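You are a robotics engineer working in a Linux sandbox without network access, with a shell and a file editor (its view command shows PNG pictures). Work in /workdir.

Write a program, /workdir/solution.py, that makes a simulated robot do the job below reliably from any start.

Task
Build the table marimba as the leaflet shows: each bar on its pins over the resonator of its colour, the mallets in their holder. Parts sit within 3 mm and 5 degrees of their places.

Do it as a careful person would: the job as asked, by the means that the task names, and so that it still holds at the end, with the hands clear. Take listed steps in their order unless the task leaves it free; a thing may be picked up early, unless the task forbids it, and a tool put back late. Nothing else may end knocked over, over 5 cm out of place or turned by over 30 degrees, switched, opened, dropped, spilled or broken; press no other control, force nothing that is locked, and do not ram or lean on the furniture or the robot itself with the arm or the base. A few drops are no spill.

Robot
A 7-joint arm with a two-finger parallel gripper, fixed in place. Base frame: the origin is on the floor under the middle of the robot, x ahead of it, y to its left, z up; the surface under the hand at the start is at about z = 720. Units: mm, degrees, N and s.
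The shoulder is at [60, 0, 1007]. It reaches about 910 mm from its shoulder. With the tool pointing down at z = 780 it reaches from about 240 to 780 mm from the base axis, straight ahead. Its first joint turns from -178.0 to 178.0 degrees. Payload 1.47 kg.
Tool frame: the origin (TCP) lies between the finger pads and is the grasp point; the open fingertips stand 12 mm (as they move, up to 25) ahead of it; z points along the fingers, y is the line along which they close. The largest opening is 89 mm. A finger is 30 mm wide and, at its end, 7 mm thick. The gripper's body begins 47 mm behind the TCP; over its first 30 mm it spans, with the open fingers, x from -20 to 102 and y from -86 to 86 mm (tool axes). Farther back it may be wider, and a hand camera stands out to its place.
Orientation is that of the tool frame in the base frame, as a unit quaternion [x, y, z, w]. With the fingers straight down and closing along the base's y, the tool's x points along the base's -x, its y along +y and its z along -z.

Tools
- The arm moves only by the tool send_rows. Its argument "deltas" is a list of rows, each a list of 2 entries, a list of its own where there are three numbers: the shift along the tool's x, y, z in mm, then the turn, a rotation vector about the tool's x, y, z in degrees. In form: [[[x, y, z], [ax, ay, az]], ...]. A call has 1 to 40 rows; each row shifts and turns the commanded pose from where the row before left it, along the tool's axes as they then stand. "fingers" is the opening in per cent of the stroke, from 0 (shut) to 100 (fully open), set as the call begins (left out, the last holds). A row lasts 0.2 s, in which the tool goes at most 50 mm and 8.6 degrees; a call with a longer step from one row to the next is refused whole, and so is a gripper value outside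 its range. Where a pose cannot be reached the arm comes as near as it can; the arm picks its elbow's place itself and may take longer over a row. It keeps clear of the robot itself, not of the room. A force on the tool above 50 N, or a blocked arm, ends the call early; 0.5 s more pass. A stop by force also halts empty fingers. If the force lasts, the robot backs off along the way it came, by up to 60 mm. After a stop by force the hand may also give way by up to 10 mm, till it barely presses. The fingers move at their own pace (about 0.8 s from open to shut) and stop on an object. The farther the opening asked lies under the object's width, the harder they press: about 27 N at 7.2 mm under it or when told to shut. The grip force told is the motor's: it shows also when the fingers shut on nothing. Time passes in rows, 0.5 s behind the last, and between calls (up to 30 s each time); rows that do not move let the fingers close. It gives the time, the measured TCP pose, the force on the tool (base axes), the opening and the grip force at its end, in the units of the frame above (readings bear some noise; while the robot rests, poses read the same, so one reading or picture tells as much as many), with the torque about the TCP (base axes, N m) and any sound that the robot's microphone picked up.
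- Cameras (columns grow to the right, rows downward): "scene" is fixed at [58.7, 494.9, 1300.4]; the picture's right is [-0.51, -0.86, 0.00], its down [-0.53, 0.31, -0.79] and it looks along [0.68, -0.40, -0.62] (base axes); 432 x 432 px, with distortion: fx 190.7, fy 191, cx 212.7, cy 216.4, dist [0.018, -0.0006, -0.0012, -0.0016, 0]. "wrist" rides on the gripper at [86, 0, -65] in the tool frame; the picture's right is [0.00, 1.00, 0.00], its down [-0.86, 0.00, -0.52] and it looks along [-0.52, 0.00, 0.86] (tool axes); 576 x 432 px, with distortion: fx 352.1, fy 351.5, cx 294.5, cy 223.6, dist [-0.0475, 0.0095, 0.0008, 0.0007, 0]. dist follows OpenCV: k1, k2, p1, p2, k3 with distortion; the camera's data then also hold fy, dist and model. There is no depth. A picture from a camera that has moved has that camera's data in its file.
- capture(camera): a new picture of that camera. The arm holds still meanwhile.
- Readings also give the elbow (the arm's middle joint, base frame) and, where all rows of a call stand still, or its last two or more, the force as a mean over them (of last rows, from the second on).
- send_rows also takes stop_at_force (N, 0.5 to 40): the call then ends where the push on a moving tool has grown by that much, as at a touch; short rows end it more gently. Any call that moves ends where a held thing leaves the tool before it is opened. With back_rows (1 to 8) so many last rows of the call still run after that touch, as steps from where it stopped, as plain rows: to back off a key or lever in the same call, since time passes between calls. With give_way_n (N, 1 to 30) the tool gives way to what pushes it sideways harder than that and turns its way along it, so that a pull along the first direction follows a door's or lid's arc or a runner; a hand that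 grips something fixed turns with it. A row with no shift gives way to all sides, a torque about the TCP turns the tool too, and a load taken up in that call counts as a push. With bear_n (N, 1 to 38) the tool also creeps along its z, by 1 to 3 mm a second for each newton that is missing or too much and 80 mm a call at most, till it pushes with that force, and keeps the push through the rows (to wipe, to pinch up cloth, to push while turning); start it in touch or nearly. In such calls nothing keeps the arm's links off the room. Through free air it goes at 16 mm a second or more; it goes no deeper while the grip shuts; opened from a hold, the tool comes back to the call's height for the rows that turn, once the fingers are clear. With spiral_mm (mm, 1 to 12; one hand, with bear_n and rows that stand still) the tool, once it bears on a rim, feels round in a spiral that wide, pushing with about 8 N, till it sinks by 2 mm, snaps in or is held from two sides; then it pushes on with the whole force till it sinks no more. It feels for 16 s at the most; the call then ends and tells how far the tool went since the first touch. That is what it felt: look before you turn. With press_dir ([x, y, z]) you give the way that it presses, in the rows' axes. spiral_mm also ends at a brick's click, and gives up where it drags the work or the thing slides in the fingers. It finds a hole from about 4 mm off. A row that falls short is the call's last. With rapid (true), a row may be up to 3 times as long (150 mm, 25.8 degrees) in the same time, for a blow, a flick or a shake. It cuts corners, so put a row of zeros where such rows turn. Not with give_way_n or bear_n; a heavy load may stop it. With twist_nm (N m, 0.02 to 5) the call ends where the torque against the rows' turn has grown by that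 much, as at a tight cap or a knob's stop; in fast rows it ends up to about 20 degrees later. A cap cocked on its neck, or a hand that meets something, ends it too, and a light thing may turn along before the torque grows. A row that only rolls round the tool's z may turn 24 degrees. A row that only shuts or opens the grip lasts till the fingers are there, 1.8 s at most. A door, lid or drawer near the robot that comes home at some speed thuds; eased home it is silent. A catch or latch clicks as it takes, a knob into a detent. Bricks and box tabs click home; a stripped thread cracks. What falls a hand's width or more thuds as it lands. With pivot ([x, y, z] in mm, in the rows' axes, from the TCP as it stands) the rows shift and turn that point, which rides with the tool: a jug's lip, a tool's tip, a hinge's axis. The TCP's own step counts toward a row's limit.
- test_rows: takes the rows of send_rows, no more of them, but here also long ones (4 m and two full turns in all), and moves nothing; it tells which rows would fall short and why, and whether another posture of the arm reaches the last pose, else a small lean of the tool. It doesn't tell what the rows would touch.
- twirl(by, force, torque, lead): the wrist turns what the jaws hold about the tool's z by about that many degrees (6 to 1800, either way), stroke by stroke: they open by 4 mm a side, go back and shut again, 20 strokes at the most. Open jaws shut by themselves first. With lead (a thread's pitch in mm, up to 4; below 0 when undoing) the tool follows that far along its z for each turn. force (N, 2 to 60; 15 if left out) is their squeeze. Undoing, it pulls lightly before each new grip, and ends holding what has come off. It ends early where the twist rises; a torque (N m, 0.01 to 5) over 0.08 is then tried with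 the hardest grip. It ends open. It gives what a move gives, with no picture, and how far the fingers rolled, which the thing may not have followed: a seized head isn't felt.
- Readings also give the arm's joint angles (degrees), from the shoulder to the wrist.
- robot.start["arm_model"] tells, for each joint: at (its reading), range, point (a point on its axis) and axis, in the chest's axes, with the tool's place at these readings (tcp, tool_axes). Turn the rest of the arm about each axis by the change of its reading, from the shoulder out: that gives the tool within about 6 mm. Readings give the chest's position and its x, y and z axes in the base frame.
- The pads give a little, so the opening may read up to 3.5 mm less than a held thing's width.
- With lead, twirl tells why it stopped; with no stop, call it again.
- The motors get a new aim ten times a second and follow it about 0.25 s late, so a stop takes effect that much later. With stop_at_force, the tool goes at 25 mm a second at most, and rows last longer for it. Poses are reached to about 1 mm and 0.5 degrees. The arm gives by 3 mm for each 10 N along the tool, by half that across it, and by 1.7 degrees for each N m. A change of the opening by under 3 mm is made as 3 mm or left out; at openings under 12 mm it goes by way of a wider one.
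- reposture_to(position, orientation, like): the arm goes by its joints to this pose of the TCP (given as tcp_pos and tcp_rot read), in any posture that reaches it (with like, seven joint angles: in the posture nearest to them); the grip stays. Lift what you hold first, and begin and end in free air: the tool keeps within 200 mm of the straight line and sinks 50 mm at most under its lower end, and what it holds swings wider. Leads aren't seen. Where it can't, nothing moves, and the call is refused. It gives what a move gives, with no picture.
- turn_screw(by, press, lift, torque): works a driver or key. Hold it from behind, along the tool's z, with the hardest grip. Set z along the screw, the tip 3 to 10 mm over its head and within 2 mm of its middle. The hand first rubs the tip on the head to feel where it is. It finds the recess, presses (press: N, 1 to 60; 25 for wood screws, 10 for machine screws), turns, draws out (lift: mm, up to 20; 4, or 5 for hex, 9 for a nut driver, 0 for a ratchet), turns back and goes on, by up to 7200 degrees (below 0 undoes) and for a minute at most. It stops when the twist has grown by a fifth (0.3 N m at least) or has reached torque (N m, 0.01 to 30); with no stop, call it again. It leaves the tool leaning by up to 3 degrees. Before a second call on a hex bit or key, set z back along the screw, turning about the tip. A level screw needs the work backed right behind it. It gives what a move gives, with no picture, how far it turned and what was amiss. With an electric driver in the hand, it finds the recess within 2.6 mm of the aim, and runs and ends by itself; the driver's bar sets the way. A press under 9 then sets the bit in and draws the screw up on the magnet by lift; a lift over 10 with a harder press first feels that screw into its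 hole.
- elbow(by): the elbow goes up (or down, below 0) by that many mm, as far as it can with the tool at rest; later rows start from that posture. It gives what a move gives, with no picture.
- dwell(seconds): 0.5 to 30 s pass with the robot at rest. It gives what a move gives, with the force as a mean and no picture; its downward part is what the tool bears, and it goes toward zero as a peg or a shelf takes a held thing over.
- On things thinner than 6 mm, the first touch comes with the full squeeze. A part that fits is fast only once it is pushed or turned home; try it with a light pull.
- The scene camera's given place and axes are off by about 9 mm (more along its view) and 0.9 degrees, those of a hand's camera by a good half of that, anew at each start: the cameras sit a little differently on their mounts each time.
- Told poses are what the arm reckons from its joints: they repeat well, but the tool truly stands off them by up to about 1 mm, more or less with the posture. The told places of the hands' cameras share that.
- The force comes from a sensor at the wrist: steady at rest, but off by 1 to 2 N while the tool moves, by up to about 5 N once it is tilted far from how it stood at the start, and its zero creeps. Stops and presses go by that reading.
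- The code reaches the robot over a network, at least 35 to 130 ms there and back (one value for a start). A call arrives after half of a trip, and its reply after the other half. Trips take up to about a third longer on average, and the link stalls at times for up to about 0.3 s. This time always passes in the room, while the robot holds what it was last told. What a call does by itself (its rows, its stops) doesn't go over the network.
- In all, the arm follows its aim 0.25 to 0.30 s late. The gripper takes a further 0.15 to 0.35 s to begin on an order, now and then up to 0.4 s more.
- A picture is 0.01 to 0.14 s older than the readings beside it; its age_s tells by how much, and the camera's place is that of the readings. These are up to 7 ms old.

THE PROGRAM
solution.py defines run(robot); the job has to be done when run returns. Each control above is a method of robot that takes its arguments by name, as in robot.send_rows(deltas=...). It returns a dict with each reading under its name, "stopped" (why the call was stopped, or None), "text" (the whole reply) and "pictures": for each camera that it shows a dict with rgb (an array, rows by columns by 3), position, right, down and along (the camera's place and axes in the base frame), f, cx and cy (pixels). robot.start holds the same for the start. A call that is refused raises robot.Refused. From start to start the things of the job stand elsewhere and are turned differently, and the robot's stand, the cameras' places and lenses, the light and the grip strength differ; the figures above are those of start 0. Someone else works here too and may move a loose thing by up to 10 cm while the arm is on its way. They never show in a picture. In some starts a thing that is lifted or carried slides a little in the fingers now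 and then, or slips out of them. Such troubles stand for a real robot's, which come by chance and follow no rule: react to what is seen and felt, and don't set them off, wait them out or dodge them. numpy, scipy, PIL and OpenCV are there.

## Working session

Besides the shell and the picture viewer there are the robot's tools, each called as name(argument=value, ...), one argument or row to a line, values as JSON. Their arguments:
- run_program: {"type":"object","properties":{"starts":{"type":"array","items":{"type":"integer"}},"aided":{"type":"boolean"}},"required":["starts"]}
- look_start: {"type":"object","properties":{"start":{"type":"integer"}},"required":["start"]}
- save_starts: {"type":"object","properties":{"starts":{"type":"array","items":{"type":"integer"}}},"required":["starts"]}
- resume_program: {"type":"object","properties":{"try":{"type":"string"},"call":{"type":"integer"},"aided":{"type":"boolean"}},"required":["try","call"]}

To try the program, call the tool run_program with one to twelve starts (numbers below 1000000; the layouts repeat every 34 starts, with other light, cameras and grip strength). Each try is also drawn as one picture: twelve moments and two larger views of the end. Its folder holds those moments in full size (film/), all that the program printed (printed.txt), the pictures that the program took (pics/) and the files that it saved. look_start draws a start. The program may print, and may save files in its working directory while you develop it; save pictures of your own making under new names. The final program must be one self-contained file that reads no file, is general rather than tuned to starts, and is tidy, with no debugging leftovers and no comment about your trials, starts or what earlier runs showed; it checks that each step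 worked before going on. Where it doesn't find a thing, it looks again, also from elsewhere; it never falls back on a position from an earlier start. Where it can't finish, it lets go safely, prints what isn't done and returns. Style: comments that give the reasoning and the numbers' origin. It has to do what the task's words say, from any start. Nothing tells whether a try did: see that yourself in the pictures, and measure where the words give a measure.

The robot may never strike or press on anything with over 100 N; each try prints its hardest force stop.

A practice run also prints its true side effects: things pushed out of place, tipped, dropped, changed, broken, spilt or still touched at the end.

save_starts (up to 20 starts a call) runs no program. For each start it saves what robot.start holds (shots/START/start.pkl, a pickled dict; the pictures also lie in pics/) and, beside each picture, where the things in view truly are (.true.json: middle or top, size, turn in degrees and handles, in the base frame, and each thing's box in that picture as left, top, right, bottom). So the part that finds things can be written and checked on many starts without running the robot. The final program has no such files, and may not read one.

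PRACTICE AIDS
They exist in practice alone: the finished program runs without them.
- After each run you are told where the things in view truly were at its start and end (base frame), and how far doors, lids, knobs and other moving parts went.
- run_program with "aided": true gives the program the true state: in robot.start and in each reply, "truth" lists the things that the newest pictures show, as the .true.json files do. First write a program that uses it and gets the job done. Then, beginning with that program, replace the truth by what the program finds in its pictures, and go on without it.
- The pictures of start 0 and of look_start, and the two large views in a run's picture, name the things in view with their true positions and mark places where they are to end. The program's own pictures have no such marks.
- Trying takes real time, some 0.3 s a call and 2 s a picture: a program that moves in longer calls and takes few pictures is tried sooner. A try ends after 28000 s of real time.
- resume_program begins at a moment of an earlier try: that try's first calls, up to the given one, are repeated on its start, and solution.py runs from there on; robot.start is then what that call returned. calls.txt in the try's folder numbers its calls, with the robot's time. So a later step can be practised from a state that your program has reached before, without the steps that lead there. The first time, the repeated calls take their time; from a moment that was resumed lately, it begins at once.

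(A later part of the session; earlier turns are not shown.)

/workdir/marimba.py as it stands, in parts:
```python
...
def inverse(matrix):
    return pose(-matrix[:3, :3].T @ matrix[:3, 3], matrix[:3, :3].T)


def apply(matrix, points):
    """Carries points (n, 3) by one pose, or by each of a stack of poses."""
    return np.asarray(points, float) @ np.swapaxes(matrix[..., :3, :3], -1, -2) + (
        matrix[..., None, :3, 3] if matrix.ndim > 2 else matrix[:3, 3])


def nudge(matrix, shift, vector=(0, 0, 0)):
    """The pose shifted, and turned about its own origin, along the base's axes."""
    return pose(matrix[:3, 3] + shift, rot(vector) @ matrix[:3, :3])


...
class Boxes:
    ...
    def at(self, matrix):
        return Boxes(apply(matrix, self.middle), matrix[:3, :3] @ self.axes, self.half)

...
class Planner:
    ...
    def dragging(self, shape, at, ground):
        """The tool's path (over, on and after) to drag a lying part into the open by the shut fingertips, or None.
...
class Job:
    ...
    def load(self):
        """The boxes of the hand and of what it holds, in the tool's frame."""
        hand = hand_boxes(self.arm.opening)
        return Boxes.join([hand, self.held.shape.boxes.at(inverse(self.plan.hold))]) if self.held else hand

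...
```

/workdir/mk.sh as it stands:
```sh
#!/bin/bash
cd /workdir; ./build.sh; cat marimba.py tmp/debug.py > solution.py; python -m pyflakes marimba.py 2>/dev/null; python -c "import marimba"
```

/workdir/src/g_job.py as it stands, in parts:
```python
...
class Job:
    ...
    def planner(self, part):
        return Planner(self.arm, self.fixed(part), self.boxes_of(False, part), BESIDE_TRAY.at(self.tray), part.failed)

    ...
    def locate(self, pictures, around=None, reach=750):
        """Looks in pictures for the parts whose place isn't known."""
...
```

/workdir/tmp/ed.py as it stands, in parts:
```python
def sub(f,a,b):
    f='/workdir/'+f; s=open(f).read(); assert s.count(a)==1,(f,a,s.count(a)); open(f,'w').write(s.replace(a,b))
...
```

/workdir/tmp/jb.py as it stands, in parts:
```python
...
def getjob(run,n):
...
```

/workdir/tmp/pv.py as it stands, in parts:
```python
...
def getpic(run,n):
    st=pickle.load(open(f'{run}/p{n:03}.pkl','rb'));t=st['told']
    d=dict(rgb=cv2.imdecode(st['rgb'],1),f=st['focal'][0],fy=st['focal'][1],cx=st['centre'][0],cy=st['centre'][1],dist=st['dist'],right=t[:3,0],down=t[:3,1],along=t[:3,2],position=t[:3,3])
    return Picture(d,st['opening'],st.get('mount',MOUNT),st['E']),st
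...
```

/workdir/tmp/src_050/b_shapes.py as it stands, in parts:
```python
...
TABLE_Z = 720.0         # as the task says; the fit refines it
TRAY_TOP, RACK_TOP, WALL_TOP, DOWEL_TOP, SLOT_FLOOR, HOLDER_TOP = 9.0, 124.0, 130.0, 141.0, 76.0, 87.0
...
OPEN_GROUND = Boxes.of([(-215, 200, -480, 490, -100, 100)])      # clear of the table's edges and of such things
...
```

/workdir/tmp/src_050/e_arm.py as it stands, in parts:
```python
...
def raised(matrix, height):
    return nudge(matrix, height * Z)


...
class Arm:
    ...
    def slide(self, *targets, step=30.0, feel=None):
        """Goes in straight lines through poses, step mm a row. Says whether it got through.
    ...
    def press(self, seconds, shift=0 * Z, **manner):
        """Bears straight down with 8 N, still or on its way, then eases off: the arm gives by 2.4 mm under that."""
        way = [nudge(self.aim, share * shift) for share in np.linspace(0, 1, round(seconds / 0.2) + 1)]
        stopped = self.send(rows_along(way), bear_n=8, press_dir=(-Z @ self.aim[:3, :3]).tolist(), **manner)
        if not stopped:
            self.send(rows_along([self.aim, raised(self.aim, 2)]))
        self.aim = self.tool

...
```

View /workdir/tmp/o.png

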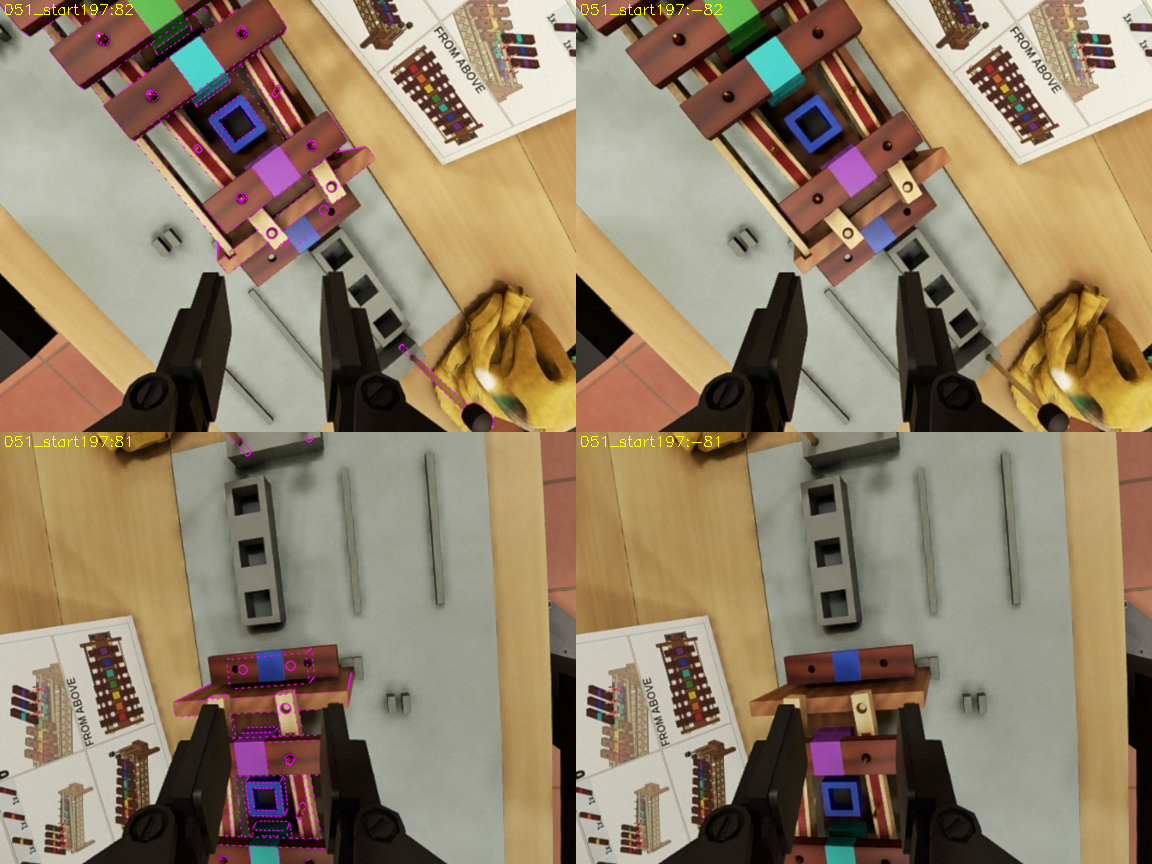

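```bash
cd /workdir && sed -n 1,406p src/g_job.py
```

```text
# --------------------------------------------------------------------------------------------------- job

# Views of the kit about the frame's origin: the camera's place, the point it looks at and its yaw. Together they
# show the tray and the table round it twice over, and the frame from four sides.
SURVEY = [((-80, 330, 450), (-60, 350, 20), 0), ((-10, 430, 400), (-30, 360, 20), 70),
          ((-30, 230, 370), (0, 60, 110), 90), ((-130, 0, 390), (20, 0, 110), 135),
          ((-110, 0, 410), (-150, 0, 20), 0), ((-30, -230, 370), (0, -60, 110), -90),
          ((-10, -410, 420), (-30, -340, 20), -70), ((-80, -320, 450), (-60, -340, 20), 0)]
# The same for checking the work: from both ends and from the front.
INSPECTION = [((-60, 200, 400), (0, 50, 130), 60), ((-175, 0, 370), (-15, 0, 110), 135),
              ((-60, -250, 420), (0, -90, 130), -60)]


def viewpoint(eye, target, yaw):
    """The tool's pose that has the camera look from eye at target, the picture's top towards yaw."""
    along = unit(np.subtract(target, eye))
    right = unit(np.cross(along, rot(yaw * Z) @ X))
    return pose(eye, np.c_[right, np.cross(along, right), along]) @ inverse(MOUNT)


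class Job:
    def __init__(self, robot):
        self.robot, self.arm, self.parts = robot, Arm(robot), kit()
        self.frame = self.tray = self.leaflet = None
        self.mount_error = np.eye(4)
        self.held = self.plan = None        # the part in the fingers, and the Plan that says how it is held
        self.held_width, self.overview = 0.0, []

    # ---- what is where

    def surroundings(self):
        """The boxes of table, tray and leaflet. Till they are found, all up to 200 mm over the table counts."""
        if self.tray is None:
            return Boxes.of([(150, 1200, -700, 700, 0, TABLE_Z + 200)])
        return Boxes.join([TRAY.at(self.tray)] + ([] if self.leaflet is None else [LEAFLET.boxes.at(self.leaflet)]))

    def boxes_of(self, done, without=None):
        return Boxes.join(part.shape.boxes.at(part.at) for part in self.parts
                          if part.at is not None and part.done == done and part is not without)

    def fixed(self, without=None):
        """The boxes of what stays put: the surroundings, the frame and the parts that are built in."""
        frame = NOTHING if self.frame is None else FRAME.boxes.at(self.frame)
        return Boxes.join([self.surroundings(), frame, self.boxes_of(True, without)])

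    def things(self, without=None):
        return Boxes.join([self.fixed(without), self.boxes_of(False, without)])

    def planner(self, part):
        return Planner(self.arm, self.fixed(part), self.boxes_of(False, part), BESIDE_TRAY.at(self.tray), part.failed)

    def look(self):
        data = self.robot.capture(camera="wrist")["pictures"]["wrist"]
        self.arm.compare(told_pose(data))
        return Picture(data, self.arm.opening, self.arm.mount, self.mount_error)

    def look_from(self, views):
        """Pictures from those of the views (eye, target, yaw) that the arm can take, at another yaw if need be."""
        pictures = []
        for eye, target, yaw in views:
            for twist in (0, 30, -30, 60, -60):
                view = viewpoint(eye, target, yaw + twist)
                if self.load().gaps(self.things(), view)[0] < 20:
                    continue
                try:
                    self.travel(view)
                except Trouble:
                    continue
                pictures.append(self.look())
                break
        return pictures

    def look_all_over(self, shift=(0, 0, 0), twist=0):
        return self.look_from((apply(self.tray, np.add(eye, shift)), apply(self.tray, target), yaw + twist)
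                              for eye, target, yaw in SURVEY)

    def find_the_frame(self):
        """Finds the frame from high up, then pins it down together with the camera's seat on the hand."""
        for attempt, (x, y) in enumerate(((520, 0), (520, 200), (520, -200), (400, 0), (620, 0))):
            for picture in self.look_from([((min(x, 540), y, 1270), (x, y, TABLE_Z), 0)]):
                yaws = np.arange(-30, 31, 2.5) if attempt else (-2.5, 0, 2.5)
                at, match = find_frame(picture, pose((x + 30, y, TABLE_Z)), 160, yaws)
                if match.edges > 0.8 and match.count > 150:
                    self.frame = self.tray = pose((*at[:2, 3], TABLE_Z), rot(rot_vector(at[:3, :3])[2] * Z))
                    self.leaflet = find_leaflet(self.frame, [picture])[0]
                    self.overview = [picture] + self.look_all_over()
                    fitted = calibrate(self.frame, self.overview)
                    if fitted:
                        self.frame, self.mount_error = fitted
                        self.tray = self.frame
                        at, match = find_leaflet(self.frame, self.overview)
                        self.leaflet = at if match.good else None
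                        return
        raise Trouble("the frame is not to be seen")

    def track_frame(self, pictures):
        """Measures the frame anew, as it has some 3 mm of play in the tray; what is built in goes with it.

        Seen together with a part it shares that picture's errors, and these drop out. But one picture may show few
        edges across the frame, so it takes several to tell of a larger shift.
        """
        boxes = Boxes.join([self.surroundings(), self.boxes_of(True), self.boxes_of(False)] +
                           ([self.held.shape.boxes.at(self.arm.tool @ inverse(self.plan.hold))] if self.held else []))
        searches = [(WIDE[2:], 0.3, 0.05)] + (len(pictures) > 1) * [((12, 9) + WIDE, 5, 0)]
        fits = []
        for reaches, play, bonus in searches:
            at = fit(FRAME, self.frame, pictures, boxes, reaches, (play, play, 0.5, 0.03, 0.03, play / 6))
            fits.append((Match(FRAME, at, pictures, boxes).edges + bonus, at))
        edges, at = max(fits, key=lambda pair: pair[0])
        if edges > 0.55:
            shift, vector = difference(self.frame, at)
            before, self.frame = self.frame, nudge(self.frame, shift * (1, 1, 0), vector * Z)
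            for part in self.parts:
                if part.done:
                    part.at = self.frame @ inverse(before) @ part.at

    def assign(self, sightings):
        """Gives each part the best of its sightings (part, pose, Match) that no other part has taken."""
        for part, at, _ in sorted(sightings, key=lambda sighting: -sighting[2].score - 0.3 * sighting[2].ends):
            # No part lies inside another, the tray or the leaflet, whose drawings look like parts.
            others = Boxes.join([other.shape.boxes.at(other.at) for other in self.parts if other.at is not None] +
                                [TRAY.pick([1]).at(self.tray)] +
                                ([] if self.leaflet is None else [LEAFLET.boxes.at(self.leaflet).grown(-4)]))
            others = others.pick(others.half[:, 0] > 2)         # a bar may well be on its pins
            if part.at is None and part.shape.boxes.gaps(others, at)[0] > -4:
                part.at = at

    def missing(self):
        return [part for part in self.parts if part.at is None and part is not self.held]

    def locate(self, pictures, around=None, reach=750):
        """Looks in pictures for the parts whose place isn't known."""
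        if around is None:
            around = apply(self.tray, (-100, 0, 0))
            self.assign([(part, *seen) for part in self.missing()
                         for seen in packed(part, self.tray, pictures, self.things())])
        # A part that another one hides matches only once that one is known, so there are several rounds.
        wanted = None
        while wanted != self.missing():
            wanted, things = self.missing(), self.things()
            found = {name: find(part, pictures, things, around, reach, self.places(part).goals[0])
                     for name, part in {part.name: part for part in wanted}.items()}
            self.assign([(part, *seen) for part in wanted for seen in found[part.name]])

    def look_round(self, place, height, aside):
        """Looks at a place from two sides, from that high and that far aside, and checks the loose parts near it."""
        target = np.r_[place[:2], TABLE_Z + 30]
        inward, far = -unit(target * (1, 1, 0)), np.linalg.norm(target[:2])
        eye = target + inward * (far - np.clip(far - 60, 430, 950 - height)) + height * Z       # where the arm gets to
        heading = np.degrees(np.arctan2(target[1], target[0]))
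        self.recheck(self.look_from((eye + side * aside * np.cross(Z, inward), target, heading - side * 75)
                                    for side in (1, -1)), target, 250)

    def look_for(self, part, around):
        """Looks for a part where it was last, then all over from new places, and closely at traces of its paint."""
        if part.at is None and part.kind == "panel":        # from straight above it would be seen edge on
            self.recheck(self.look_at_frame(), self.frame[:3, 3], 250)
        if part.at is None and around is not None:
            self.look_round(around, 370, 70)
        for shift, twist in (((0, 0, 0), 0), ((-45, 0, 25), 25), ((50, 0, 0), -25)):
            if part.at is None:
                self.overview = self.look_all_over(shift, twist)
                self.recheck(self.overview, None, 750)
            if part.at is None and part.colour:
                for place in specks(part.colour, self.overview, self.things(), self.tray):
                    if part.at is None:
                        self.look_round(place + shift, 270, 130 + twist)
        if part.at is None:
            raise Trouble(f"the {part.name} is not to be seen")

    def recheck(self, pictures, around, reach, closely=None):
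        """Checks the loose parts that pictures should show; those that have been moved are looked for in them.

        The part to be checked closely is measured anew even if it seems to be where it was.
        """
        for part in self.parts:
            if part.at is None or part.done or (around is not None and np.linalg.norm(part.at[:3, 3] - around) > reach):
                continue
            boxes = self.things(part)
            views = nearest_views(pictures, part.at[:3, 3], boxes)
            match = Match(part.shape, part.at, views, boxes) if views else None
            if match and match.count > 25 and (part is closely or not match.confirms):
                # One picture tells height poorly, so unless it clearly says otherwise the height stays as known.
                kept = settle(part, part.at, views, boxes, (5, 5, 0.3, 0.7, 0.7, 6))
                loose = settle(part, part.at, views, boxes, reaches=(12, 9) + WIDE)
                at, match = loose if loose[1].edges > kept[1].edges + 0.07 else kept
                if part.kind == "panel" and len(views) == 1:        # edge on, it tells nothing of a shift in its plane
                    at = fit(part.shape, part.at, views, boxes, WIDE, (0.02, 5, 0.02, 0.7, 0.01, 3), part.at[:3, :3])
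                    match = Match(part.shape, at, views, boxes)
                if match.confirms:
                    part.at = at
                elif match.score < 0.7:
                    part.at = None
        if pictures and self.missing():
            self.locate(pictures, around, reach)

    # ---- getting about

    def load(self):
        """The boxes of the hand and of what it holds, in the tool's frame."""
        hand = hand_boxes(self.arm.opening)
        return Boxes.join([hand, self.held.shape.boxes.at(inverse(self.plan.hold))]) if self.held else hand

    def free(self, path, things, room):
        """Whether the load keeps that much room along a path, or no less than it has at the path's ends."""
        gaps = self.load().gaps(things, path)
        return gaps.min() > min(room, gaps[0] - 1, gaps[-1] - 1)

    def ways_up(self, start, things, height):
        """Free straight ways (their middle and top) from a pose to where the load is above a height.

        Near full stretch the arm cannot rise straight up: the hand has to lean outward or come nearer in.
        """
        lift, outward = max(0.0, height - self.load().lowest(start)), unit(start[:3, 3] * (1, 1, 0))
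        for inward, lean in ((0, 0), (0, 12), (50, 0), (0, 24), (100, 0), (50, 24), (160, 0), (-60, 0)):
            top = nudge(start, lift * Z - inward * outward, lean * np.cross(outward, Z))
            line = [between(start, top, share) for share in np.linspace(0, 1, 7)]
            if self.free(line, things, 6):
                yield line[3::3]

    def travel(self, target, then=None):
        """Goes to a pose, over the top of all things, in a posture from which the pose then is in reach too."""
        arm, things = self.arm, self.things()
        far, turned = apart(arm.aim, target)
        ahead = [target] + ([] if then is None else [then])
        if (far < 130 and turned < 20 and arm.reaches(ahead) and
                self.free([between(arm.aim, target, share) for share in np.linspace(0, 1, 8)], things, 6)):
            return self.arrive(arm.slide(target))
        # The tallest things are the mallets: 170 mm in the tray and 220 mm in their holder.
        tallest = TABLE_Z + (220 if any(part.done and part.kind == "mallet" for part in self.parts) else 170)
        for height, by_home in itertools.product(tallest + np.array((35, 90, 170)), (False, True)):
            for way in self.ways_up(target, things, height):
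                end, joints = way[-1], arm.posture(ahead[::-1] + way)
                if joints is not None:
                    break
            else:
                continue
            straight_up = raised(arm.aim, max(0.0, height - self.load().lowest(arm.aim)))
            start = next((way[-1] for way in self.ways_up(arm.aim, things, height) if arm.reaches(way)), straight_up)
            stops = [arm.solve(start, arm.joints), joints[-1]]
            stops[0] = arm.joints if stops[0] is None else stops[0]
            if by_home:         # a posture with the hand high and pointing down, halfway round
                stops.insert(1, np.mean(stops, 0) * (1, 0, 0, 0, 0, 0, 1) + (0, -10, 0, 90, 0, 80, 0))
            arcs = [[arm.chain(one + share * (other - one))[0] for share in np.linspace(0, 1, 20)]
                    for one, other in zip(stops, stops[1:])]
            if all(self.free(arc, things, 22) for arc in arcs):
                if sum(apart(arm.aim, start)) > 3:
                    self.arrive(arm.slide(start, step=40))
                tops = [arc[-1] for arc in arcs[:-1]] + [end]
                if all(arm.swing(top, stop) for top, stop in zip(tops, stops[1:])):
                    return self.arrive(sum(apart(end, target)) < 0.1 or arm.slide(target, step=40))
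                self.arrive(went=True)
        raise Trouble("there is no free way")

    def check_hold(self):
        part = self.held
        if part and self.arm.opening < self.held_width - 4:
            self.held_width, part.seen = self.arm.opening, self.arm.tool[:3, 3]
            if self.held_width > 4:
                raise Trouble(f"the fingers slipped onto a thinner piece of the {part.name}")
            self.held = None
            raise Dropped(f"the {part.name} slipped out of the fingers")

    def arrive(self, went):
        """Checks a move: the part is still held, nothing was in the way, and the tool is where it should be."""
        if apart(self.arm.tool, self.arm.aim)[0] > 2:
            self.arm.send([STILL] * 3)      # it may not have come to rest yet
        self.check_hold()
        far, turned = apart(self.arm.tool, self.arm.aim)
        if far > 2 or turned > 1:       # more than the arm's usual error: it has been told something else
            self.arm.aim = self.arm.tool
        if not went or far > 6 or turned > 3:
            raise Trouble("a move was cut short")

    # ---- taking and putting

    def places(self, part):
        """The Places of a part's seat. Of twins, the first takes the farther seat unless it is at the nearer one."""
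        def nearness(other):
            return apply(inverse(self.frame), other.at[:3, 3])[0] if other.at is not None else 0

        taken = [other for other in self.parts if other.name == part.name and other.done and other is not part]
        side = -np.sign(nearness(taken[0])) if taken else 1
        if not taken and part.at is not None and apart(part.at, seats(part, self.frame, -1)[0])[0] < 15:
            side = -1
        # A tube that is in its hole slides home by itself, so fingers held aslant may let go of it early.
        drops = (0, 5, 10, 15) if part.kind == "resonator" else (0,)
        goals, rise = seats(part, self.frame, side), way_in(part) + HOVER
        point = apply(raised(goals[0], rise), lattice((-6, 6), (-6, 6), [-147])) if part.kind == "mallet" else []
        return Places(goals, drops, rise, point, True)

    def seat_near(self, part, at):
        return min(self.places(part).goals, key=lambda goal: sum(apart(goal, at)))

    def resting_places(self, part):
        """Places to lay a part down in. A resonator or a mallet goes on bare ground near by, best where a grip at
        45 degrees can take it and stand it up. The panel is stood on its edge beside its clips. If it is held by
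        its edges it is laid on them, with its middle 6 mm past them: it tips, and raises an edge."""
        planner, things, places = self.planner(part), self.things(part), self.places(part)
        upright = things.pick(things.middle[:, 2] > TABLE_Z + 5)
        if part.kind == "panel":
            standing, lying = (self.tray @ spread_over(spots, [rot(yaw * Z) @ rot(roll * X) for yaw, roll in
                                                               lattice((-90, 90), rolls)])
                               for spots, rolls in ((lattice((-100, -147), (-5, -25, 15), [TRAY_TOP + 24]), (0, 180)),
                                                    ([(-108, -5, 27.5)], (-90, 90))))
            gaps = part.shape.boxes.gaps(upright, standing, 6)
            return [Places(standing[gaps == gaps.max()], (0,), 30, [], False), Places(lying, (0, 4), 30, [], False)]
        spots = lattice(range(-260, 41, 30), (-540, -500, -300, 300, 360, 480, 520), [0])
        spots[:, 2] = np.where((abs(spots - TRAY.middle[1]) < TRAY.half[1])[:, :2].all(1), TRAY_TOP, 0)
        handy, bare = [], []
        # Near spots come first; beside the tray, the hand might meet things that are not of the kit.
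        remote = np.linalg.norm(apply(self.tray, spots) - part.at[:3, 3], axis=1)
        remote += 2 * np.maximum(abs(spots[:, 1]) - 440, 0)
        for spot in apply(self.tray, spots[remote.argsort()]):
            yaws = np.degrees(np.arctan2(spot[1], spot[0])) + np.sign(spot[1]) * np.array((-60, 60, -100, 100, 0, 180))
            lying = spread_over([spot + (0.7 - part.shape.corners[0, 0]) * Z],
                                [rot(yaw * Z) @ rot(-90 * Y) for yaw in yaws])
            lying = [at for at in lying[part.shape.boxes.gaps(upright, lying) > 10] if self.bare(part, at)]
            bare += lying
            handy += itertools.islice((at for at in lying if planner.choose(at, part.grips, places)), 1)
            if len(handy) > 3:
                break
        rolls = [turn(np.degrees(part.shape.droop) * Y) @ turn(roll * Z) for roll in range(0, 360, 90)]
        return [Places(np.array([at @ roll for at in poses for roll in rolls]), (0, 4, 8), 40, [], False)
                for poses in (handy, bare) if poses]

    def bare(self, part, at):
        """Whether the ground under a pose is of one level and looks plain: no edge of anything, nothing unknown."""
        ground = apply(at, lattice([part.shape.corners[0, 0]], range(-24, 25, 6),
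                                   range(-int(part.shape.length) - 10, 20, 6)))
        on_tray = (abs(apply(inverse(self.tray), ground) - TRAY.middle[1]) < TRAY.half[1] + 1)[:, :2].all(1)
        views = [view for view in self.overview if view.sees(ground + Z, self.things()).all()]
        if on_tray.any() != on_tray.all() or not views:
            return False
        colours = cv2.remap(views[0].rgb, views[0].project(ground)[0][None], None, cv2.INTER_LINEAR)[0]
        tints = colours / (colours.sum(1, keepdims=True) + 1)       # shadows change the brightness alone
        return np.percentile(abs(tints - np.median(tints, 0)).max(1), 92) < 0.025

    def prepare(self, part):
        """A Plan for a part and its Places: its seat, or just a better place to take it from."""
        if part.grips is None:
            part.grips, part.spare_grips = grips(part)
        places = self.places(part)
        plan = self.planner(part).choose(part.at, part.grips, places)
        if part.spare_grips and (plan is None or (plan.cost > 10 and not part.moves)):
            for aside in self.resting_places(part) if part.moves < 4 else []:
                other = self.planner(part).choose(part.at, part.grips + part.spare_grips, aside)
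                if other and (plan is None or other.cost < plan.cost - 3):
                    return other, aside
                if plan:
                    break
        return plan, places

    def face(self, part, before, on, opening):
        """Brings the hand before a part. Says whether a picture from there shows the part where it was thought."""
        arm, planned = self.arm, part.at
        if arm.opening > opening + 3 or (arm.opening < opening - 3 and self.load().lowest(arm.aim) > TABLE_Z + 150):
            arm.fingers(opening)
        try:
            self.travel(before, on)
        except Trouble:
            part.failed += 3 * [on]         # a way that is barred once will hardly be free the next time
            raise
        if abs(arm.opening - opening) > 3:
            arm.fingers(opening)
        picture = self.look()
        self.recheck([picture], part.seen, 220, part)
        if part.at is None or not Match(part.shape, part.at, [picture], self.things(part)).confirms:
            part.at = None
            return False
        far, turned = apart(planned, part.at)
        return far < 6 and turned < 8

    def drag(self, part):
        """Drags a part that the hand has no room to take. The pads have more friction on it than the ground has."""
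        arm, path = self.arm, None
        # At first it gets another look, and the other parts get their turn, which may make room.
        if part.cornered and apply(part.at, part.shape.corners)[:, 2].max() < TABLE_Z + 70:
            path = self.planner(part).dragging(part.shape, part.at, OPEN_GROUND.at(self.tray))
        if path is None:
            part.at, part.cornered = None, True
            raise Trouble(f"the hand finds no room to take the {part.name}")
        over, on, after = path
        part.failed.append(after)       # if the part is dragged again, it did fail
        if self.face(part, over, on, 0):
            if arm.slide(raised(on, 10), step=5, feel=5) and not arm.slide(raised(on, -10), step=2, feel=4):
                arm.press(5, after[:3, 3] - on[:3, 3], give_way_n=2, stop_at_force=20)
                part.seen = part.seen + after[:3, 3] - on[:3, 3]
            part.at = None
            self.arrive(arm.slide(raised(arm.aim, LIFT), step=12))

    def approach(self, part):
        """Plans a grip and brings the hand before it, till a picture from there shows the part where it was planned."""
        for _ in range(5):
            self.look_for(part, part.seen)
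            part.seen = part.at[:3, 3]
            plan, places = self.prepare(part)
            self.plan = plan
            if plan is None:
                self.drag(part)
            elif self.face(part, plan.path[3], plan.path[0], plan.opening):
                paths, cost, _ = self.planner(part).takings(part.at, plan.width, plan.hold[None], plan.slant)
                if np.isfinite(cost[0]):
                    return plan._replace(path=paths[0]), places
        raise Trouble(f"the {part.name} is not where it seemed to be")
```

```bash
cd /workdir && export OMP_NUM_THREADS=1 OPENBLAS_NUM_THREADS=1 && grep -n -i "holder" src/b_shapes.py; sed -n "$(grep -n '^FRAME\|^def frame' src/b_shapes.py | head -1 | cut -d: -f1),+32p" src/b_shapes.py; grep -n -A14 "def finger_boxes" src/*.py; grep -n -A22 "def press" src/e_arm.py; grep -n "OPEN_GROUND" src/*.py
cat > tmp/t1.py <<'E'
from jb import *
j,p,st=getjob('051_start197',83)
for n in (82,83,87,88,75,74):
    st=getpic('051_start197',n)[1] if False else pickle.load(open(glob.glob('/workdir/runs/051_start197')[0]+f'/p{n:03}.pkl','rb'))
    print(n,[ (a.round(1)) for nm,a,d in st['parts'] if nm=='blue bar' and a is not None])
E
cd tmp && python t1.py
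```

```text
79:TRAY_TOP, RACK_TOP, WALL_TOP, DOWEL_TOP, SLOT_FLOOR, HOLDER_TOP = 9.0, 124.0, 130.0, 141.0, 76.0, 87.0
84:HOLDER_X, HOLDER_Y, HOLDER_DEPTH = 24.0, -197.0, 30.0
102:        shape.loop(circle(4.5, HOLDER_TOP, side * HOLDER_X, HOLDER_Y))
110:    shape.block(-39.8, 39.8, -208, -178.8, 52, HOLDER_TOP)
def frame_shape():
    shape = Shape(7)
    for side in (1, -1):
        inner, outer = side * 165.2, side * 178.8
        shape.boxes.append((-77.7, 77.7, *sorted((inner, outer)), 47, WALL_TOP))
        shape.loft([oblong(-77.7, 77.7, *sorted((inner, outer)), z) for z in (WALL_TOP, 47)], (True, False))
        slot = [(SLOT_X + dx, y, WALL_TOP) for dx, y in ((-3.8, inner), (-3.8, side * 170), (3.8, side * 170),
                                                         (3.8, inner))]
        for start, end in zip(slot, slot[1:]):
            shape.line(start, end)
        for x in (1, -1):
            shape.boxes.append((*sorted((x * 50, x * 78)), *sorted((inner, outer)), TRAY_TOP, 47))
            dowel = x * (RAIL_X + RAIL_SLOPE * side * 172)
            shape.boxes.append((dowel - 3.5, dowel + 3.5, side * 172 - 3.5, side * 172 + 3.5, WALL_TOP, DOWEL_TOP))
            shape.line((x * 24.95, 0, RACK_TOP), (x * 24.95, inner, RACK_TOP), Z, x * X)
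        shape.loop(circle(4.5, HOLDER_TOP, side * HOLDER_X, HOLDER_Y))
        shape.paint("mahogany", (-55, -15, 15, 70), [side * 172], [WALL_TOP])
        shape.paint("grey", (-30, 0), (side * 40, side * 90), [TRAY_TOP])
    for hole in range(-3, 4):
        shape.loop(square(13.6, RACK_TOP, hole * PITCH))
        shape.paint("mahogany", (-19, 19), [hole * PITCH], [RACK_TOP])
    shape.paint("mahogany", [0], np.arange(-2.5, 3) * PITCH, [RACK_TOP])
    shape.boxes += [(-25, 25, -165, 165, RACK_TOP - 7, RACK_TOP), (55, 63, -165, 165, 81, 100)]
    shape.block(-39.8, 39.8, -208, -178.8, 52, HOLDER_TOP)
    return shape.done()


def tray_boxes():
    """The table and the kit's tray, which holds the frame in corner blocks, about the frame's origin."""
    spans = [(-330, 480, -700, 700, -60, 0), (-230, 110, -450, 440, -10, TRAY_TOP),
             (-7, 37, 218, 427, 0, 39), (-7, 37, -392, -238, 0, 39), (-70, 30, -443, -417, 0, 39)]     # stands
    for x in (-88, -173):
        spans += [(x - 4, x + 4, 217, 425, 0, 16), (x - 4, x + 4, -394, -238, 0, 16)]    # ribs under the bars
src/b_shapes.py:242:def finger_boxes(opening):
src/b_shapes.py-243-    """Each finger is a 7 mm plate with a narrower backing, a knuckle and a link (tool frame).
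src/b_shapes.py-244-
src/b_shapes.py-245-    The link is bent, so its elbow goes in less than the finger does: it is 86 mm out when open and 52 when shut.
src/b_shapes.py-246-    """
src/b_shapes.py-247-    tip, elbow, spans = fingertip(opening), 52 - opening / 9, []
src/b_shapes.py-248-    for side in (1, -1):
src/b_shapes.py-249-        for half, inner, outer, front, back in ((16, 0, 7, 2.5, 38), (13, 0, 7, 0, 2.5), (9, 7, 12.5, 10.5, 42),
src/b_shapes.py-250-                                                (14, 0, 21, 38, 58), (8, 10, 33, 48, 62), (8, 10, elbow, 60, 90)):
src/b_shapes.py-251-            spans.append((-half, half, *sorted((side * (opening / 2 + inner), side * (opening / 2 + outer))),
src/b_shapes.py-252-                          tip - back, tip - front))
src/b_shapes.py-253-    return Boxes.of(spans)
src/b_shapes.py-254-
src/b_shapes.py-255-
src/b_shapes.py-256-# The palm, the wrist, the box on the palm's back and the camera on its bracket, which slants by 31 degrees.
169:    def press(self, seconds, shift=0 * Z, **manner):
170-        """Bears straight down with 8 N, still or on its way, then eases off: the arm gives by 2.4 mm under that."""
171-        way = [nudge(self.aim, share * shift) for share in np.linspace(0, 1, round(seconds / 0.2) + 1)]
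172-        stopped = self.send(rows_along(way), bear_n=8, press_dir=(-Z @ self.aim[:3, :3]).tolist(), **manner)
173-        if not stopped:
174-            self.send(rows_along([self.aim, raised(self.aim, 2)]))
175-        self.aim = self.tool
176-
177-    def draw_up(self, height):
178-        """Rises slowly and gives way sideways, so that a part leaves a close hole without jamming in it."""
179-        count = int(np.clip(height / 3, 1, 40))
180-        self.send(rows_along([raised(self.aim, up) for up in np.linspace(0, height, count + 1)]), give_way_n=2)
181-        self.aim = self.tool
182-
183-    def swing(self, target, joints, splits=2):
184-        """Goes to a pose by the joints. A swing that is refused as too wide is made in halves."""
185-        try:
186-            self.reading = self.robot.reposture_to(position=(target[:3, 3] - self.miss).tolist(), like=joints.tolist(),
187-                                                   orientation=Rotation.from_matrix(target[:3, :3]).as_quat().tolist())
188-        except self.robot.Refused:
189-            middle = (self.joints + joints) / 2
190-            return (splits > 0 and self.swing(self.chain(middle)[0], middle, splits - 1)
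191-                    and self.swing(target, joints, splits - 1))
src/b_shapes.py:234:OPEN_GROUND = Boxes.of([(-215, 200, -480, 490, -100, 100)])      # clear of the table's edges and of such things
src/g_job.py:379:            path = self.planner(part).dragging(part.shape, part.at, OPEN_GROUND.at(self.tray))
82 []
83 []
87 []
88 []
75 []
74 []
```

```bash
cd /workdir && sed -n "$(grep -n 'def line_up' src/g_job.py | head -1 | cut -d: -f1),\$p" src/g_job.py
```

```text
    def line_up(self, places):
        """Holds the part over its goal and checks that by sight. Gives the tool's pose with the part in its goal."""
        part = self.held
        # A part that is being stood up may have swung in the fingers: it gets a first look well above the frame.
        stood_up = places.final and part.kind in ("resonator", "mallet") and angle(part.origin[:3, 2], Z) > 30
        high = [raised(self.plan.goal, up) @ self.plan.hold for up in (0, places.rise + 80)]
        for higher in (80 * (stood_up and self.arm.posture(high) is not None), 0, 0, 0, 0, 0):
            before = self.plan
            self.travel(raised(before.goal, places.rise + higher) @ before.hold, before.goal @ before.hold)
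            picture = self.sight_held()
            far, turned = apart(before.hold, self.plan.hold)
            if far > 3 or turned > 3:       # it has slid: the fingers may need other room now
                # Edge on, the panel does not show its new hold well enough for its slots. It has to be taken anew.
                plan = None if part.kind == "panel" else self.replanned(places)
                if plan is None:
                    raise Trouble(f"the {part.name} has slid too far in the fingers")
                self.plan = plan
            elif not higher:
                if places.final:
                    self.track_frame([picture])
                    self.plan = self.plan._replace(goal=self.seat_near(part, self.plan.goal))
                return self.plan.goal @ self.plan.hold
        raise Trouble(f"the {part.name} keeps sliding in the fingers")

    def start_in(self, target, depth):
        """Starts a long part into its seat. Gives the target, mended by what was felt, or None if an end stays out.

        An end that lands beside its slot or dowel makes hardly any force, since the part turns in the fingers at
        0.4 N m, but it shows in the torque. That end is rubbed about in steps of 1.5 mm, less than its play.
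        """
        arm = self.arm
        free, along, end = arm.wrench, self.plan.goal[:3, 0], np.zeros(3)
        for back, aside in ((0, 0), (1.5, 0), (0, 1.5), (0, -1.5), (1.5, -1.5), (1.5, 1.5), (3, 0)):
            tried = nudge(target, aside * np.cross(Z, end) - back * end)
            arm.slide(raised(tried, way_in(self.held) - depth), step=2)
            self.check_hold()
            force, torque = arm.wrench - free
            tipping = np.cross(Z, torque) @ along
            if force[2] < 3 and abs(tipping) < 0.15:
                return tried
            end = end if end.any() else along * np.copysign(1, tipping)
        # The ends are out of sight: where one catches, it may well stand out farther than thought.
        self.plan = self.plan._replace(hold=inverse(nudge(self.plan.goal, 1.5 * end)) @ self.plan.goal @ self.plan.hold)
        return None

    def hangs_askew(self):
        """Whether the panel has gone in with one end only. In a weak grip it turns without a torque to tell of it."""
        if self.held.kind != "panel":
            return False
        self.sight_held()
        return abs((self.arm.aim @ inverse(self.plan.hold))[2, 0]) > 0.05       # 54 mm of slot make a slope of 0.16

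    def lower(self, target):
        """Lowers the held part till it touches, or is as low as it is to go. Says whether it met anything."""
        arm, drop = self.arm, self.plan.drop
        above = arm.aim[2, 3] - target[2, 3]
        end = raised(target, drop or -4)
        if above > 14:
            arm.slide(raised(target, above - 2), step=3)
        if above - drop < 14 or arm.slide(raised(end, 10), step=4.5, feel=7):
            arm.slide(end, step=2, feel=6)
        self.check_hold()
        return arm.tool[2, 3] > end[2, 3] + 0.7

    def work_in(self, target, search):
        """Helps a part that has stuck on its way in. Says whether it is home.

        On a taper it needs only a push and a hand that gives way; on a rim the hand has to search.
        """
        arm, askew = self.arm, self.hangs_askew()
        for manner in [{"give_way_n": 2}] + search * [{"spiral_mm": 3}]:
            # A part that has missed its hole stands 11 mm too high at the least. A mallet's point would only skid.
            left = arm.tool[2, 3] - target[2, 3] - self.plan.drop
            if left > 4.5 and not askew and (self.held.kind != "mallet" or left < HOLDER_DEPTH - 2):
                arm.press(min(1.5 + left / 12, 8), **manner)
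                self.check_hold()
                askew = self.hangs_askew()
        left = arm.tool[2, 3] - target[2, 3] - self.plan.drop
        if self.plan.drop and left < -1:
            arm.slide(raised(arm.aim, -left), step=4)
        return left < 6 and not askew

    def lean(self, target):
        """Leaves a mallet as upright as it will stay: on its point it topples right across the hole's play.

        Moving the head 7 mm aside levers the point to one wall; moving it 3.6 mm to the other side then levers the
        point to the hole's middle. The stick rests on the rim, with its own middle 2 mm off the axis.
        """
        arm = self.arm
        outward = np.copysign(1, (target[:3, 3] - apply(self.frame, HOLDER_Y * Y)) @ target[:3, 1]) * Y
        down = raised(target, arm.tool[2, 3] - target[2, 3] - 0.5)
        up = raised(down, 2)
        arm.slide(up, up @ pose(-7 * outward), up @ pose(3.6 * outward), down @ pose(3.6 * outward), step=1)

    def put_aside(self, places):
        """Lays the held part down to take it anew, and sees where it has come to rest."""
        part = self.held
        part.moves += 1
        if part.kind == "panel":        # neither its hold nor its place can be told from straight above
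            self.set_down()
        else:
            self.lower(self.line_up(places))
            self.let_go(self.plan.goal)
            self.recheck([self.look()], part.seen, 150, part)

    def put(self, places):
        """Brings the held part to its seat, lets go and checks in a picture that it is there."""
        part, arm = self.held, self.arm
        for attempt in range(1 if part.kind == "panel" else 5):     # a panel that has caught has turned in the fingers
            target = self.line_up(places)
            height = arm.aim[2, 3]
            # The panel's slant is hard to see, so one end may meet its slot some mm after the other.
            for depth in {"panel": (4, 10), "rail": (4,)}.get(part.kind, ()):
                target = None if target is None else self.start_in(target, depth)
            borne = target is None or self.lower(target) or part.kind in ("resonator", "mallet")
            if target is not None and borne and self.work_in(target, attempt > 0):
                break
            arm.draw_up(height - arm.tool[2, 3])
            self.check_hold()
            if not borne:
                raise Trouble(f"nothing bears the {part.name}, so it is not held as it seemed")
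            if attempt % 2:
                self.look_at_frame()
        else:
            raise Trouble(f"the {part.name} does not go in")
        if part.kind == "mallet":
            self.lean(target)
        self.let_go(self.plan.goal)
        picture = self.look()
        self.track_frame([picture])
        part.done = self.sits(part, [picture]) or self.sits(part, self.look_at_frame())
        if not part.done:
            part.at = None
            raise Trouble(f"the {part.name} did not stay in its place")
        # With its head 5.5 mm off, a mallet's middle is 3 mm off: it is better set again.
        if part.kind == "mallet" and apart(part.at, self.plan.goal)[0] > 5.5 and part.moves < 2:
            part.done, part.moves = False, part.moves + 1

    def miss(self, part, at):
        """How far a part at a pose is out of its seat, at the worse end."""
        ends = part.shape.ends
        return np.linalg.norm(apply(at, ends) - apply(self.seat_near(part, at), ends), axis=1).max()

    def sits(self, part, pictures):
        """Whether pictures show a part in its seat. It is sought at the seat's height: depth is hard to see."""
        seat, things, leans = self.seat_near(part, part.at), self.things(part), part.kind == "mallet"
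        fits = [fit(part.shape, guess, pictures, things, WIDE, (2, 2, 0.1, *[1 if leans else 0.1] * 2, 2))
                for guess in (leanings(seat) if leans else [seat])]
        edges, at = max(((Match(part.shape, at, pictures, things, within=1.5).edges, at) for at in fits),
                        key=lambda pair: pair[0])
        # In its seat a part shows some nine tenths of its edges, but with one end out of it still three quarters.
        if 0.65 < edges < 0.87 and len(pictures) > 1:
            rivals = [other for other, _ in find(part, pictures, things, seat[:3, 3], 200, seat)
                      if apart(other, seat)[0] < 40] + [fit(part.shape, at, pictures, things)]
            if any(self.miss(part, other) > 4 + 8 * leans and
                   Match(part.shape, other, pictures, things, within=1.5).edges > edges + 0.08 for other in rivals):
                return False
        # No part has more than 2 mm of play where it meets what takes it; at a mallet's head that makes 9 mm.
        if self.miss(part, at) > 3 + 7 * leans or edges < (0.65 if len(pictures) > 1 else 0.83):
            return False
        part.at = at
        return True

    def look_at_frame(self):
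        pictures = self.look_from((apply(self.frame, eye), apply(self.frame, target), yaw)
                                  for eye, target, yaw in INSPECTION)
        if not pictures:
            raise Trouble("the arm finds no way to look at the frame")
        self.track_frame(pictures)
        return pictures

    def let_go(self, at):
        """Opens the fingers a little and draws them straight up off the part, which is then at that pose."""
        part, arm, self.held = self.held, self.arm, None
        part.at, part.seen = at, at[:3, 3]
        arm.fingers(self.plan.width + LET_GO)
        start = arm.aim
        arm.slide(raised(start, 5), raised(start, 25), raised(start, 70), step=15)

    def set_down(self):
        """Sets the held part down by feel in its goal, or else on what is below. It is then looked for anew."""
        part, target = self.held, self.plan.goal @ self.plan.hold
        try:
            self.travel(raised(target, LIFT), target)
            self.lower(target)
        except Trouble:
            if self.held:
                self.arm.slide(raised(self.arm.aim, TABLE_Z - self.load().lowest(self.arm.aim)), step=4, feel=4)
        if self.held:
            self.let_go(self.arm.aim @ inverse(self.plan.hold))
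        part.at = None

    def put_back(self):
        """Sets the held part down where it was taken from, or the panel on its edge."""
        self.plan = self.plan._replace(goal=self.held.origin, drop=0)
        if self.held.kind == "panel":
            self.plan = self.replanned(self.resting_places(self.held)[0]) or self.plan
        self.set_down()

    def install(self, part, retries=4):
        """One go at a part, and at once another if it drops: where it fell, it may be in the way of the next."""
        self.plan = None
        try:
            self.look_for(part, part.seen)
            if not part.done and apart(part.at, self.seat_near(part, part.at))[0] < 4:      # it has dropped right in
                part.done = self.sits(part, self.look_at_frame())
            while not part.done:
                plan, places = self.approach(part)
                self.take(part, plan)
                self.put(places) if places.final else self.put_aside(places)
        except Trouble as trouble:
            print(f"{part.name}: {trouble}")
            part.failed += [self.plan.path[0]] if self.plan else []
            if self.held:
                self.put_back()
            if isinstance(trouble, Dropped) and retries:
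                self.install(part, retries - 1)

    def build(self):
        """Goes through the leaflet's steps. Each is checked from three sides before the next one covers it."""
        self.find_the_frame()
        self.locate(self.overview)
        resonators, panel, rails, bars, mallets = ([part for part in self.parts if part.kind == kind]
                                                   for kind in ("resonator", "panel", "rail", "bar", "mallet"))
        # Those that stand go first, the tallest first: they topple at a touch.
        resonators.sort(key=lambda part: 0 if part.at is None else -part.at[2, 3])
        for step in (resonators, panel, rails, bars[:4], bars, bars + mallets):
            for _ in range(6):
                for part in step:
                    self.install(part)
                pictures = self.look_at_frame()
                for part in step:
                    if part.done and not self.sits(part, pictures):
                        print(f"{part.name}: it has left its place")
                        part.done, part.at = False, None
                if all(part.done for part in step):
                    break
            else:
                raise Trouble("a step of the leaflet could not be finished")

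    def give_up(self):
        """Sets down what is held and takes the hand out of the way."""
        try:
            if self.held:
                self.put_back()
            self.arm.slide(raised(self.arm.aim, max(0.0, TABLE_Z + 250 - self.load().lowest(self.arm.aim))), feel=10)
        except Trouble as trouble:
            print("The hand could not be taken away:", trouble)


def run(robot):
    job = Job(robot)
    try:
        job.build()
    except Exception as trouble:        # whatever the cause, the hand must not be left holding a part
        print("Stopped:", trouble)
        job.give_up()
    left = [part.name for part in job.parts if not part.done]
    print("Not done: " + ", ".join(left) if left else "The marimba is built.")
```

```bash
cd /workdir && export OMP_NUM_THREADS=1 OPENBLAS_NUM_THREADS=1 && cp -r src tmp/src_051 && cat > tmp/e1.py <<'E'
from ed import sub
sub('src/b_shapes.py','(-215, 200, -480, 490, -100, 100)','(-215, 200, -480, 490, -200, 200)')
sub('src/g_job.py','''        arm, path = self.arm, None
        # At first it gets another look, and the other parts get their turn, which may make room.
        if part.cornered and apply(part.at, part.shape.corners)[:, 2].max() < TABLE_Z + 70:
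''','''        arm, path, heights = self.arm, None, apply(part.at, part.shape.corners)[:, 2] - TABLE_Z
        # At first it gets another look, and the other parts get their turn, which may make room.
        if part.cornered and heights.max() < WALL_TOP:
''')
sub('src/g_job.py','''                arm.press(5, after[:3, 3] - on[:3, 3], give_way_n=2, stop_at_force=20)
                part.seen = part.seen + after[:3, 3] - on[:3, 3]
''','''                shift = after[:3, 3] - on[:3, 3]
                if heights.min() < HOLDER_TOP - 10:
                    arm.press(5, shift, give_way_n=2, stop_at_force=20)
                else:       # it will tip off the mallets' holder, and the hand must not follow it down
                    arm.slide(raised(arm.aim, -1), nudge(arm.aim, shift - Z), step=2, feel=15)
                part.seen = part.seen + shift
''')
E
cd tmp && python e1.py; cd .. && ./mk.sh && grep -n -A26 "def slide" src/e_arm.py && cat > tmp/t1.py <<'E'
from jb import *
j,p,st=getjob('051_start197',82)
pics=[getpic('051_start197',n)[0] for n in (81,82)]
for v in pics: v.camera=v.told@st['E']
b=j.p['blue bar']
j.locate(pics,np.array([467,-184,812.]),250)
print(b.at.round(2), apply(inverse(j.frame),b.at[:3,3]))
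path=j.planner(b).dragging(b.shape,b.at,OPEN_GROUND.at(j.tray))
print(None if path is None else path.round(2))
E
cd tmp && time python t1.py
```

```text
146:    def slide(self, *targets, step=30.0, feel=None):
147-        """Goes in straight lines through poses, step mm a row. Says whether it got through.
148-
149-        With feel it ends where the force has grown by that many N.
150-        """
151-        way = [self.aim]
152-        for target in targets:
153-            far, turned = apart(way[-1], target)
154-            count, start = max(1, int(np.ceil(max(far / step, turned / 6) - 0.01))), way[-1]
155-            way += [between(start, target, share) for share in np.arange(1, count + 1) / count]
156-        if apart(*way[-2:])[0] > 16:        # after a sudden stop the arm would swing on by some mm
157-            way[-1:-1] = [between(*way[-2:], share) for share in (0.6, 0.87)]
158-        rows = rows_along(way)
159-        for first in range(0, len(rows), 40):
160-            if self.send(rows[first:first + 40], **({"stop_at_force": feel} if feel else {})):
161-                self.aim = self.tool
162-                if feel:        # a touch leaves the aim on the line, as far along as the tool got
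163-                    line = way[-1][:3, 3] - way[0][:3, 3]
164-                    self.aim = between(way[0], way[-1], (self.tool[:3, 3] - way[0][:3, 3]) @ line / (line @ line))
165-                return False
166-        self.aim = targets[-1]
167-        return True
168-
169-    def press(self, seconds, shift=0 * Z, **manner):
170-        """Bears straight down with 8 N, still or on its way, then eases off: the arm gives by 2.4 mm under that."""
171-        way = [nudge(self.aim, share * shift) for share in np.linspace(0, 1, round(seconds / 0.2) + 1)]
172-        stopped = self.send(rows_along(way), bear_n=8, press_dir=(-Z @ self.aim[:3, :3]).tolist(), **manner)Traceback (most recent call last):
  File "/workdir/tmp/t1.py", line 3, in <module>
    pics=[getpic('051_start197',n)[0] for n in (81,82)]
          ~~~~~~^^^^^^^^^^^^^^^^^^
  File "/workdir/tmp/pv.py", line 4, in getpic
    st=pickle.load(open(f'{run}/p{n:03}.pkl','rb'));t=st['told']
                   ~~~~^^^^^^^^^^^^^^^^^^^^^^^^^^^
FileNotFoundError: [Errno 2] No such file or directory: '051_start197/p081.pkl'

real	0m0.678s
user	0m0.626s
sys	0m0.044s
```

```bash
cd /workdir/tmp && export OMP_NUM_THREADS=1 OPENBLAS_NUM_THREADS=1 && sed -i "s#getpic('051_start197',n)#getpic('/workdir/runs/051_start197',n)#" t1.py && time python t1.py
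```

```text
[[   1.     -0.      0.    466.69]
 [   0.      1.     -0.   -184.26]
 [  -0.      0.      1.    811.96]
 [   0.      0.      0.      1.  ]] [  -7.98 -199.8    93.  ]
[[[  -0.     -1.      0.    518.97]
  [  -1.      0.      0.   -191.2 ]
  [  -0.      0.     -1.    887.57]
  [   0.      0.      0.      1.  ]]

 [[  -0.     -1.      0.    518.97]
  [  -1.      0.      0.   -191.2 ]
  [  -0.      0.     -1.    842.57]
  [   0.      0.      0.      1.  ]]

 [[  -0.     -1.      0.    589.68]
  [  -1.      0.      0.   -261.91]
  [  -0.      0.     -1.    842.57]
  [   0.      0.      0.      1.  ]]]
real	0m2.723s
user	0m2.599s
sys	0m0.121s
```

```bash
cd /workdir && export OMP_NUM_THREADS=1 OPENBLAS_NUM_THREADS=1 && cat tmp/res.py && python tmp/res.py 051_start197 77
```

```text
"""res.py RUN PIC [extra.py]: solution.py that resumes just before that picture, with the Job's state of then."""
import sys,pickle,glob,os,re,numpy as np
run=glob.glob(f'/workdir/runs/{sys.argv[1]}*')[0];n=int(sys.argv[2]);start=re.search(r'start(\d+)',run).group(1)
calls=[l.split() for l in open(run+'/calls.txt') if l.strip() and l.split()[0].isdigit()]
caps=[int(c[0]) for c in calls if c[-1]=='capture']
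st=pickle.load(open(f'{run}/p{n:03}.pkl','rb'));first=pickle.load(open(f'{run}/p010.pkl','rb'))
S=pickle.load(open(f'/workdir/shots/{int(start)%34}/start.pkl','rb'))
L=lambda a:None if a is None else np.asarray(a).tolist()
state=dict(scene=L(S['pictures']['scene']['position']),model={k:L(v) if not isinstance(v,str) else v for k,v in S['arm_model'].items()},chest=L(S['chest position']),E=L(st['E']),frame=L(st['frame']),tray=L(first['frame']),leaflet=L(st['leaflet']),parts=[(a,L(b),c) for a,b,c in st['parts']],aim=L(st['aim']),mount=L(st['mount']),miss=L(st['miss']),ov=run)
os.system('/workdir/mk.sh')
open('/workdir/solution.py','a').write(f'''
_ST={state!r};_OV=False
_A=lambda a: None if a is None else np.array(a)
def _resumed(self):
    self.mount_error,self.frame,self.tray,self.leaflet=(_A(_ST[k]) for k in ("E","frame","tray","leaflet"))
    pool=list(self.parts)
    for name,at,done in _ST["parts"]:
        part=[p for p in pool if p.name==name][0];pool.remove(part);part.at,part.done=_A(at),done
    self.arm.aim=_A(_ST["aim"]);self.arm.mount=_A(_ST["mount"]);self.arm.miss=_A(_ST["miss"])
    for v in ((180,0,0),(0,180,0),(130,0,0),(0,130,0),(127,127,0),(127,-127,0))*4:
        self.arm.comparisons.append(np.c_[rot(v),X,Y,rot(v)@(self.arm.mount@inverse(MOUNT))[:3,3]+self.arm.miss])
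    if _OV: self.overview=self.look_all_over()
Job.find_the_frame=_resumed
_loc=Job.locate
Job.locate=lambda s,pics,*a: pics and _loc(s,pics,*a)
_laf=Job.look_at_frame;_inst=Job.install;_sts=Job.sits
def _inst2(s,part,*a):
    if not part.done: Job.look_at_frame=_laf;Job.sits=_sts
    return _inst(s,part,*a)
Job.install=_inst2;Job.look_at_frame=lambda s:[];Job.sits=lambda *a:True
_run9=run
def run(robot):
    robot.start["arm_model"]=_ST["model"];robot.start["chest position"]=_ST["chest"];robot.start["pictures"]=dict(scene=dict(position=_ST["scene"]))
    _run9(robot)
'''+(open(sys.argv[3]).read() if len(sys.argv)>3 else ''))
print(os.path.basename(run),'call',caps[n-1]-1)
051_start197 call 373
```

```bash
cd /workdir && export OMP_NUM_THREADS=1 OPENBLAS_NUM_THREADS=1 && python tmp/res.py 051_start197 78
```

```text
051_start197 call 375
```

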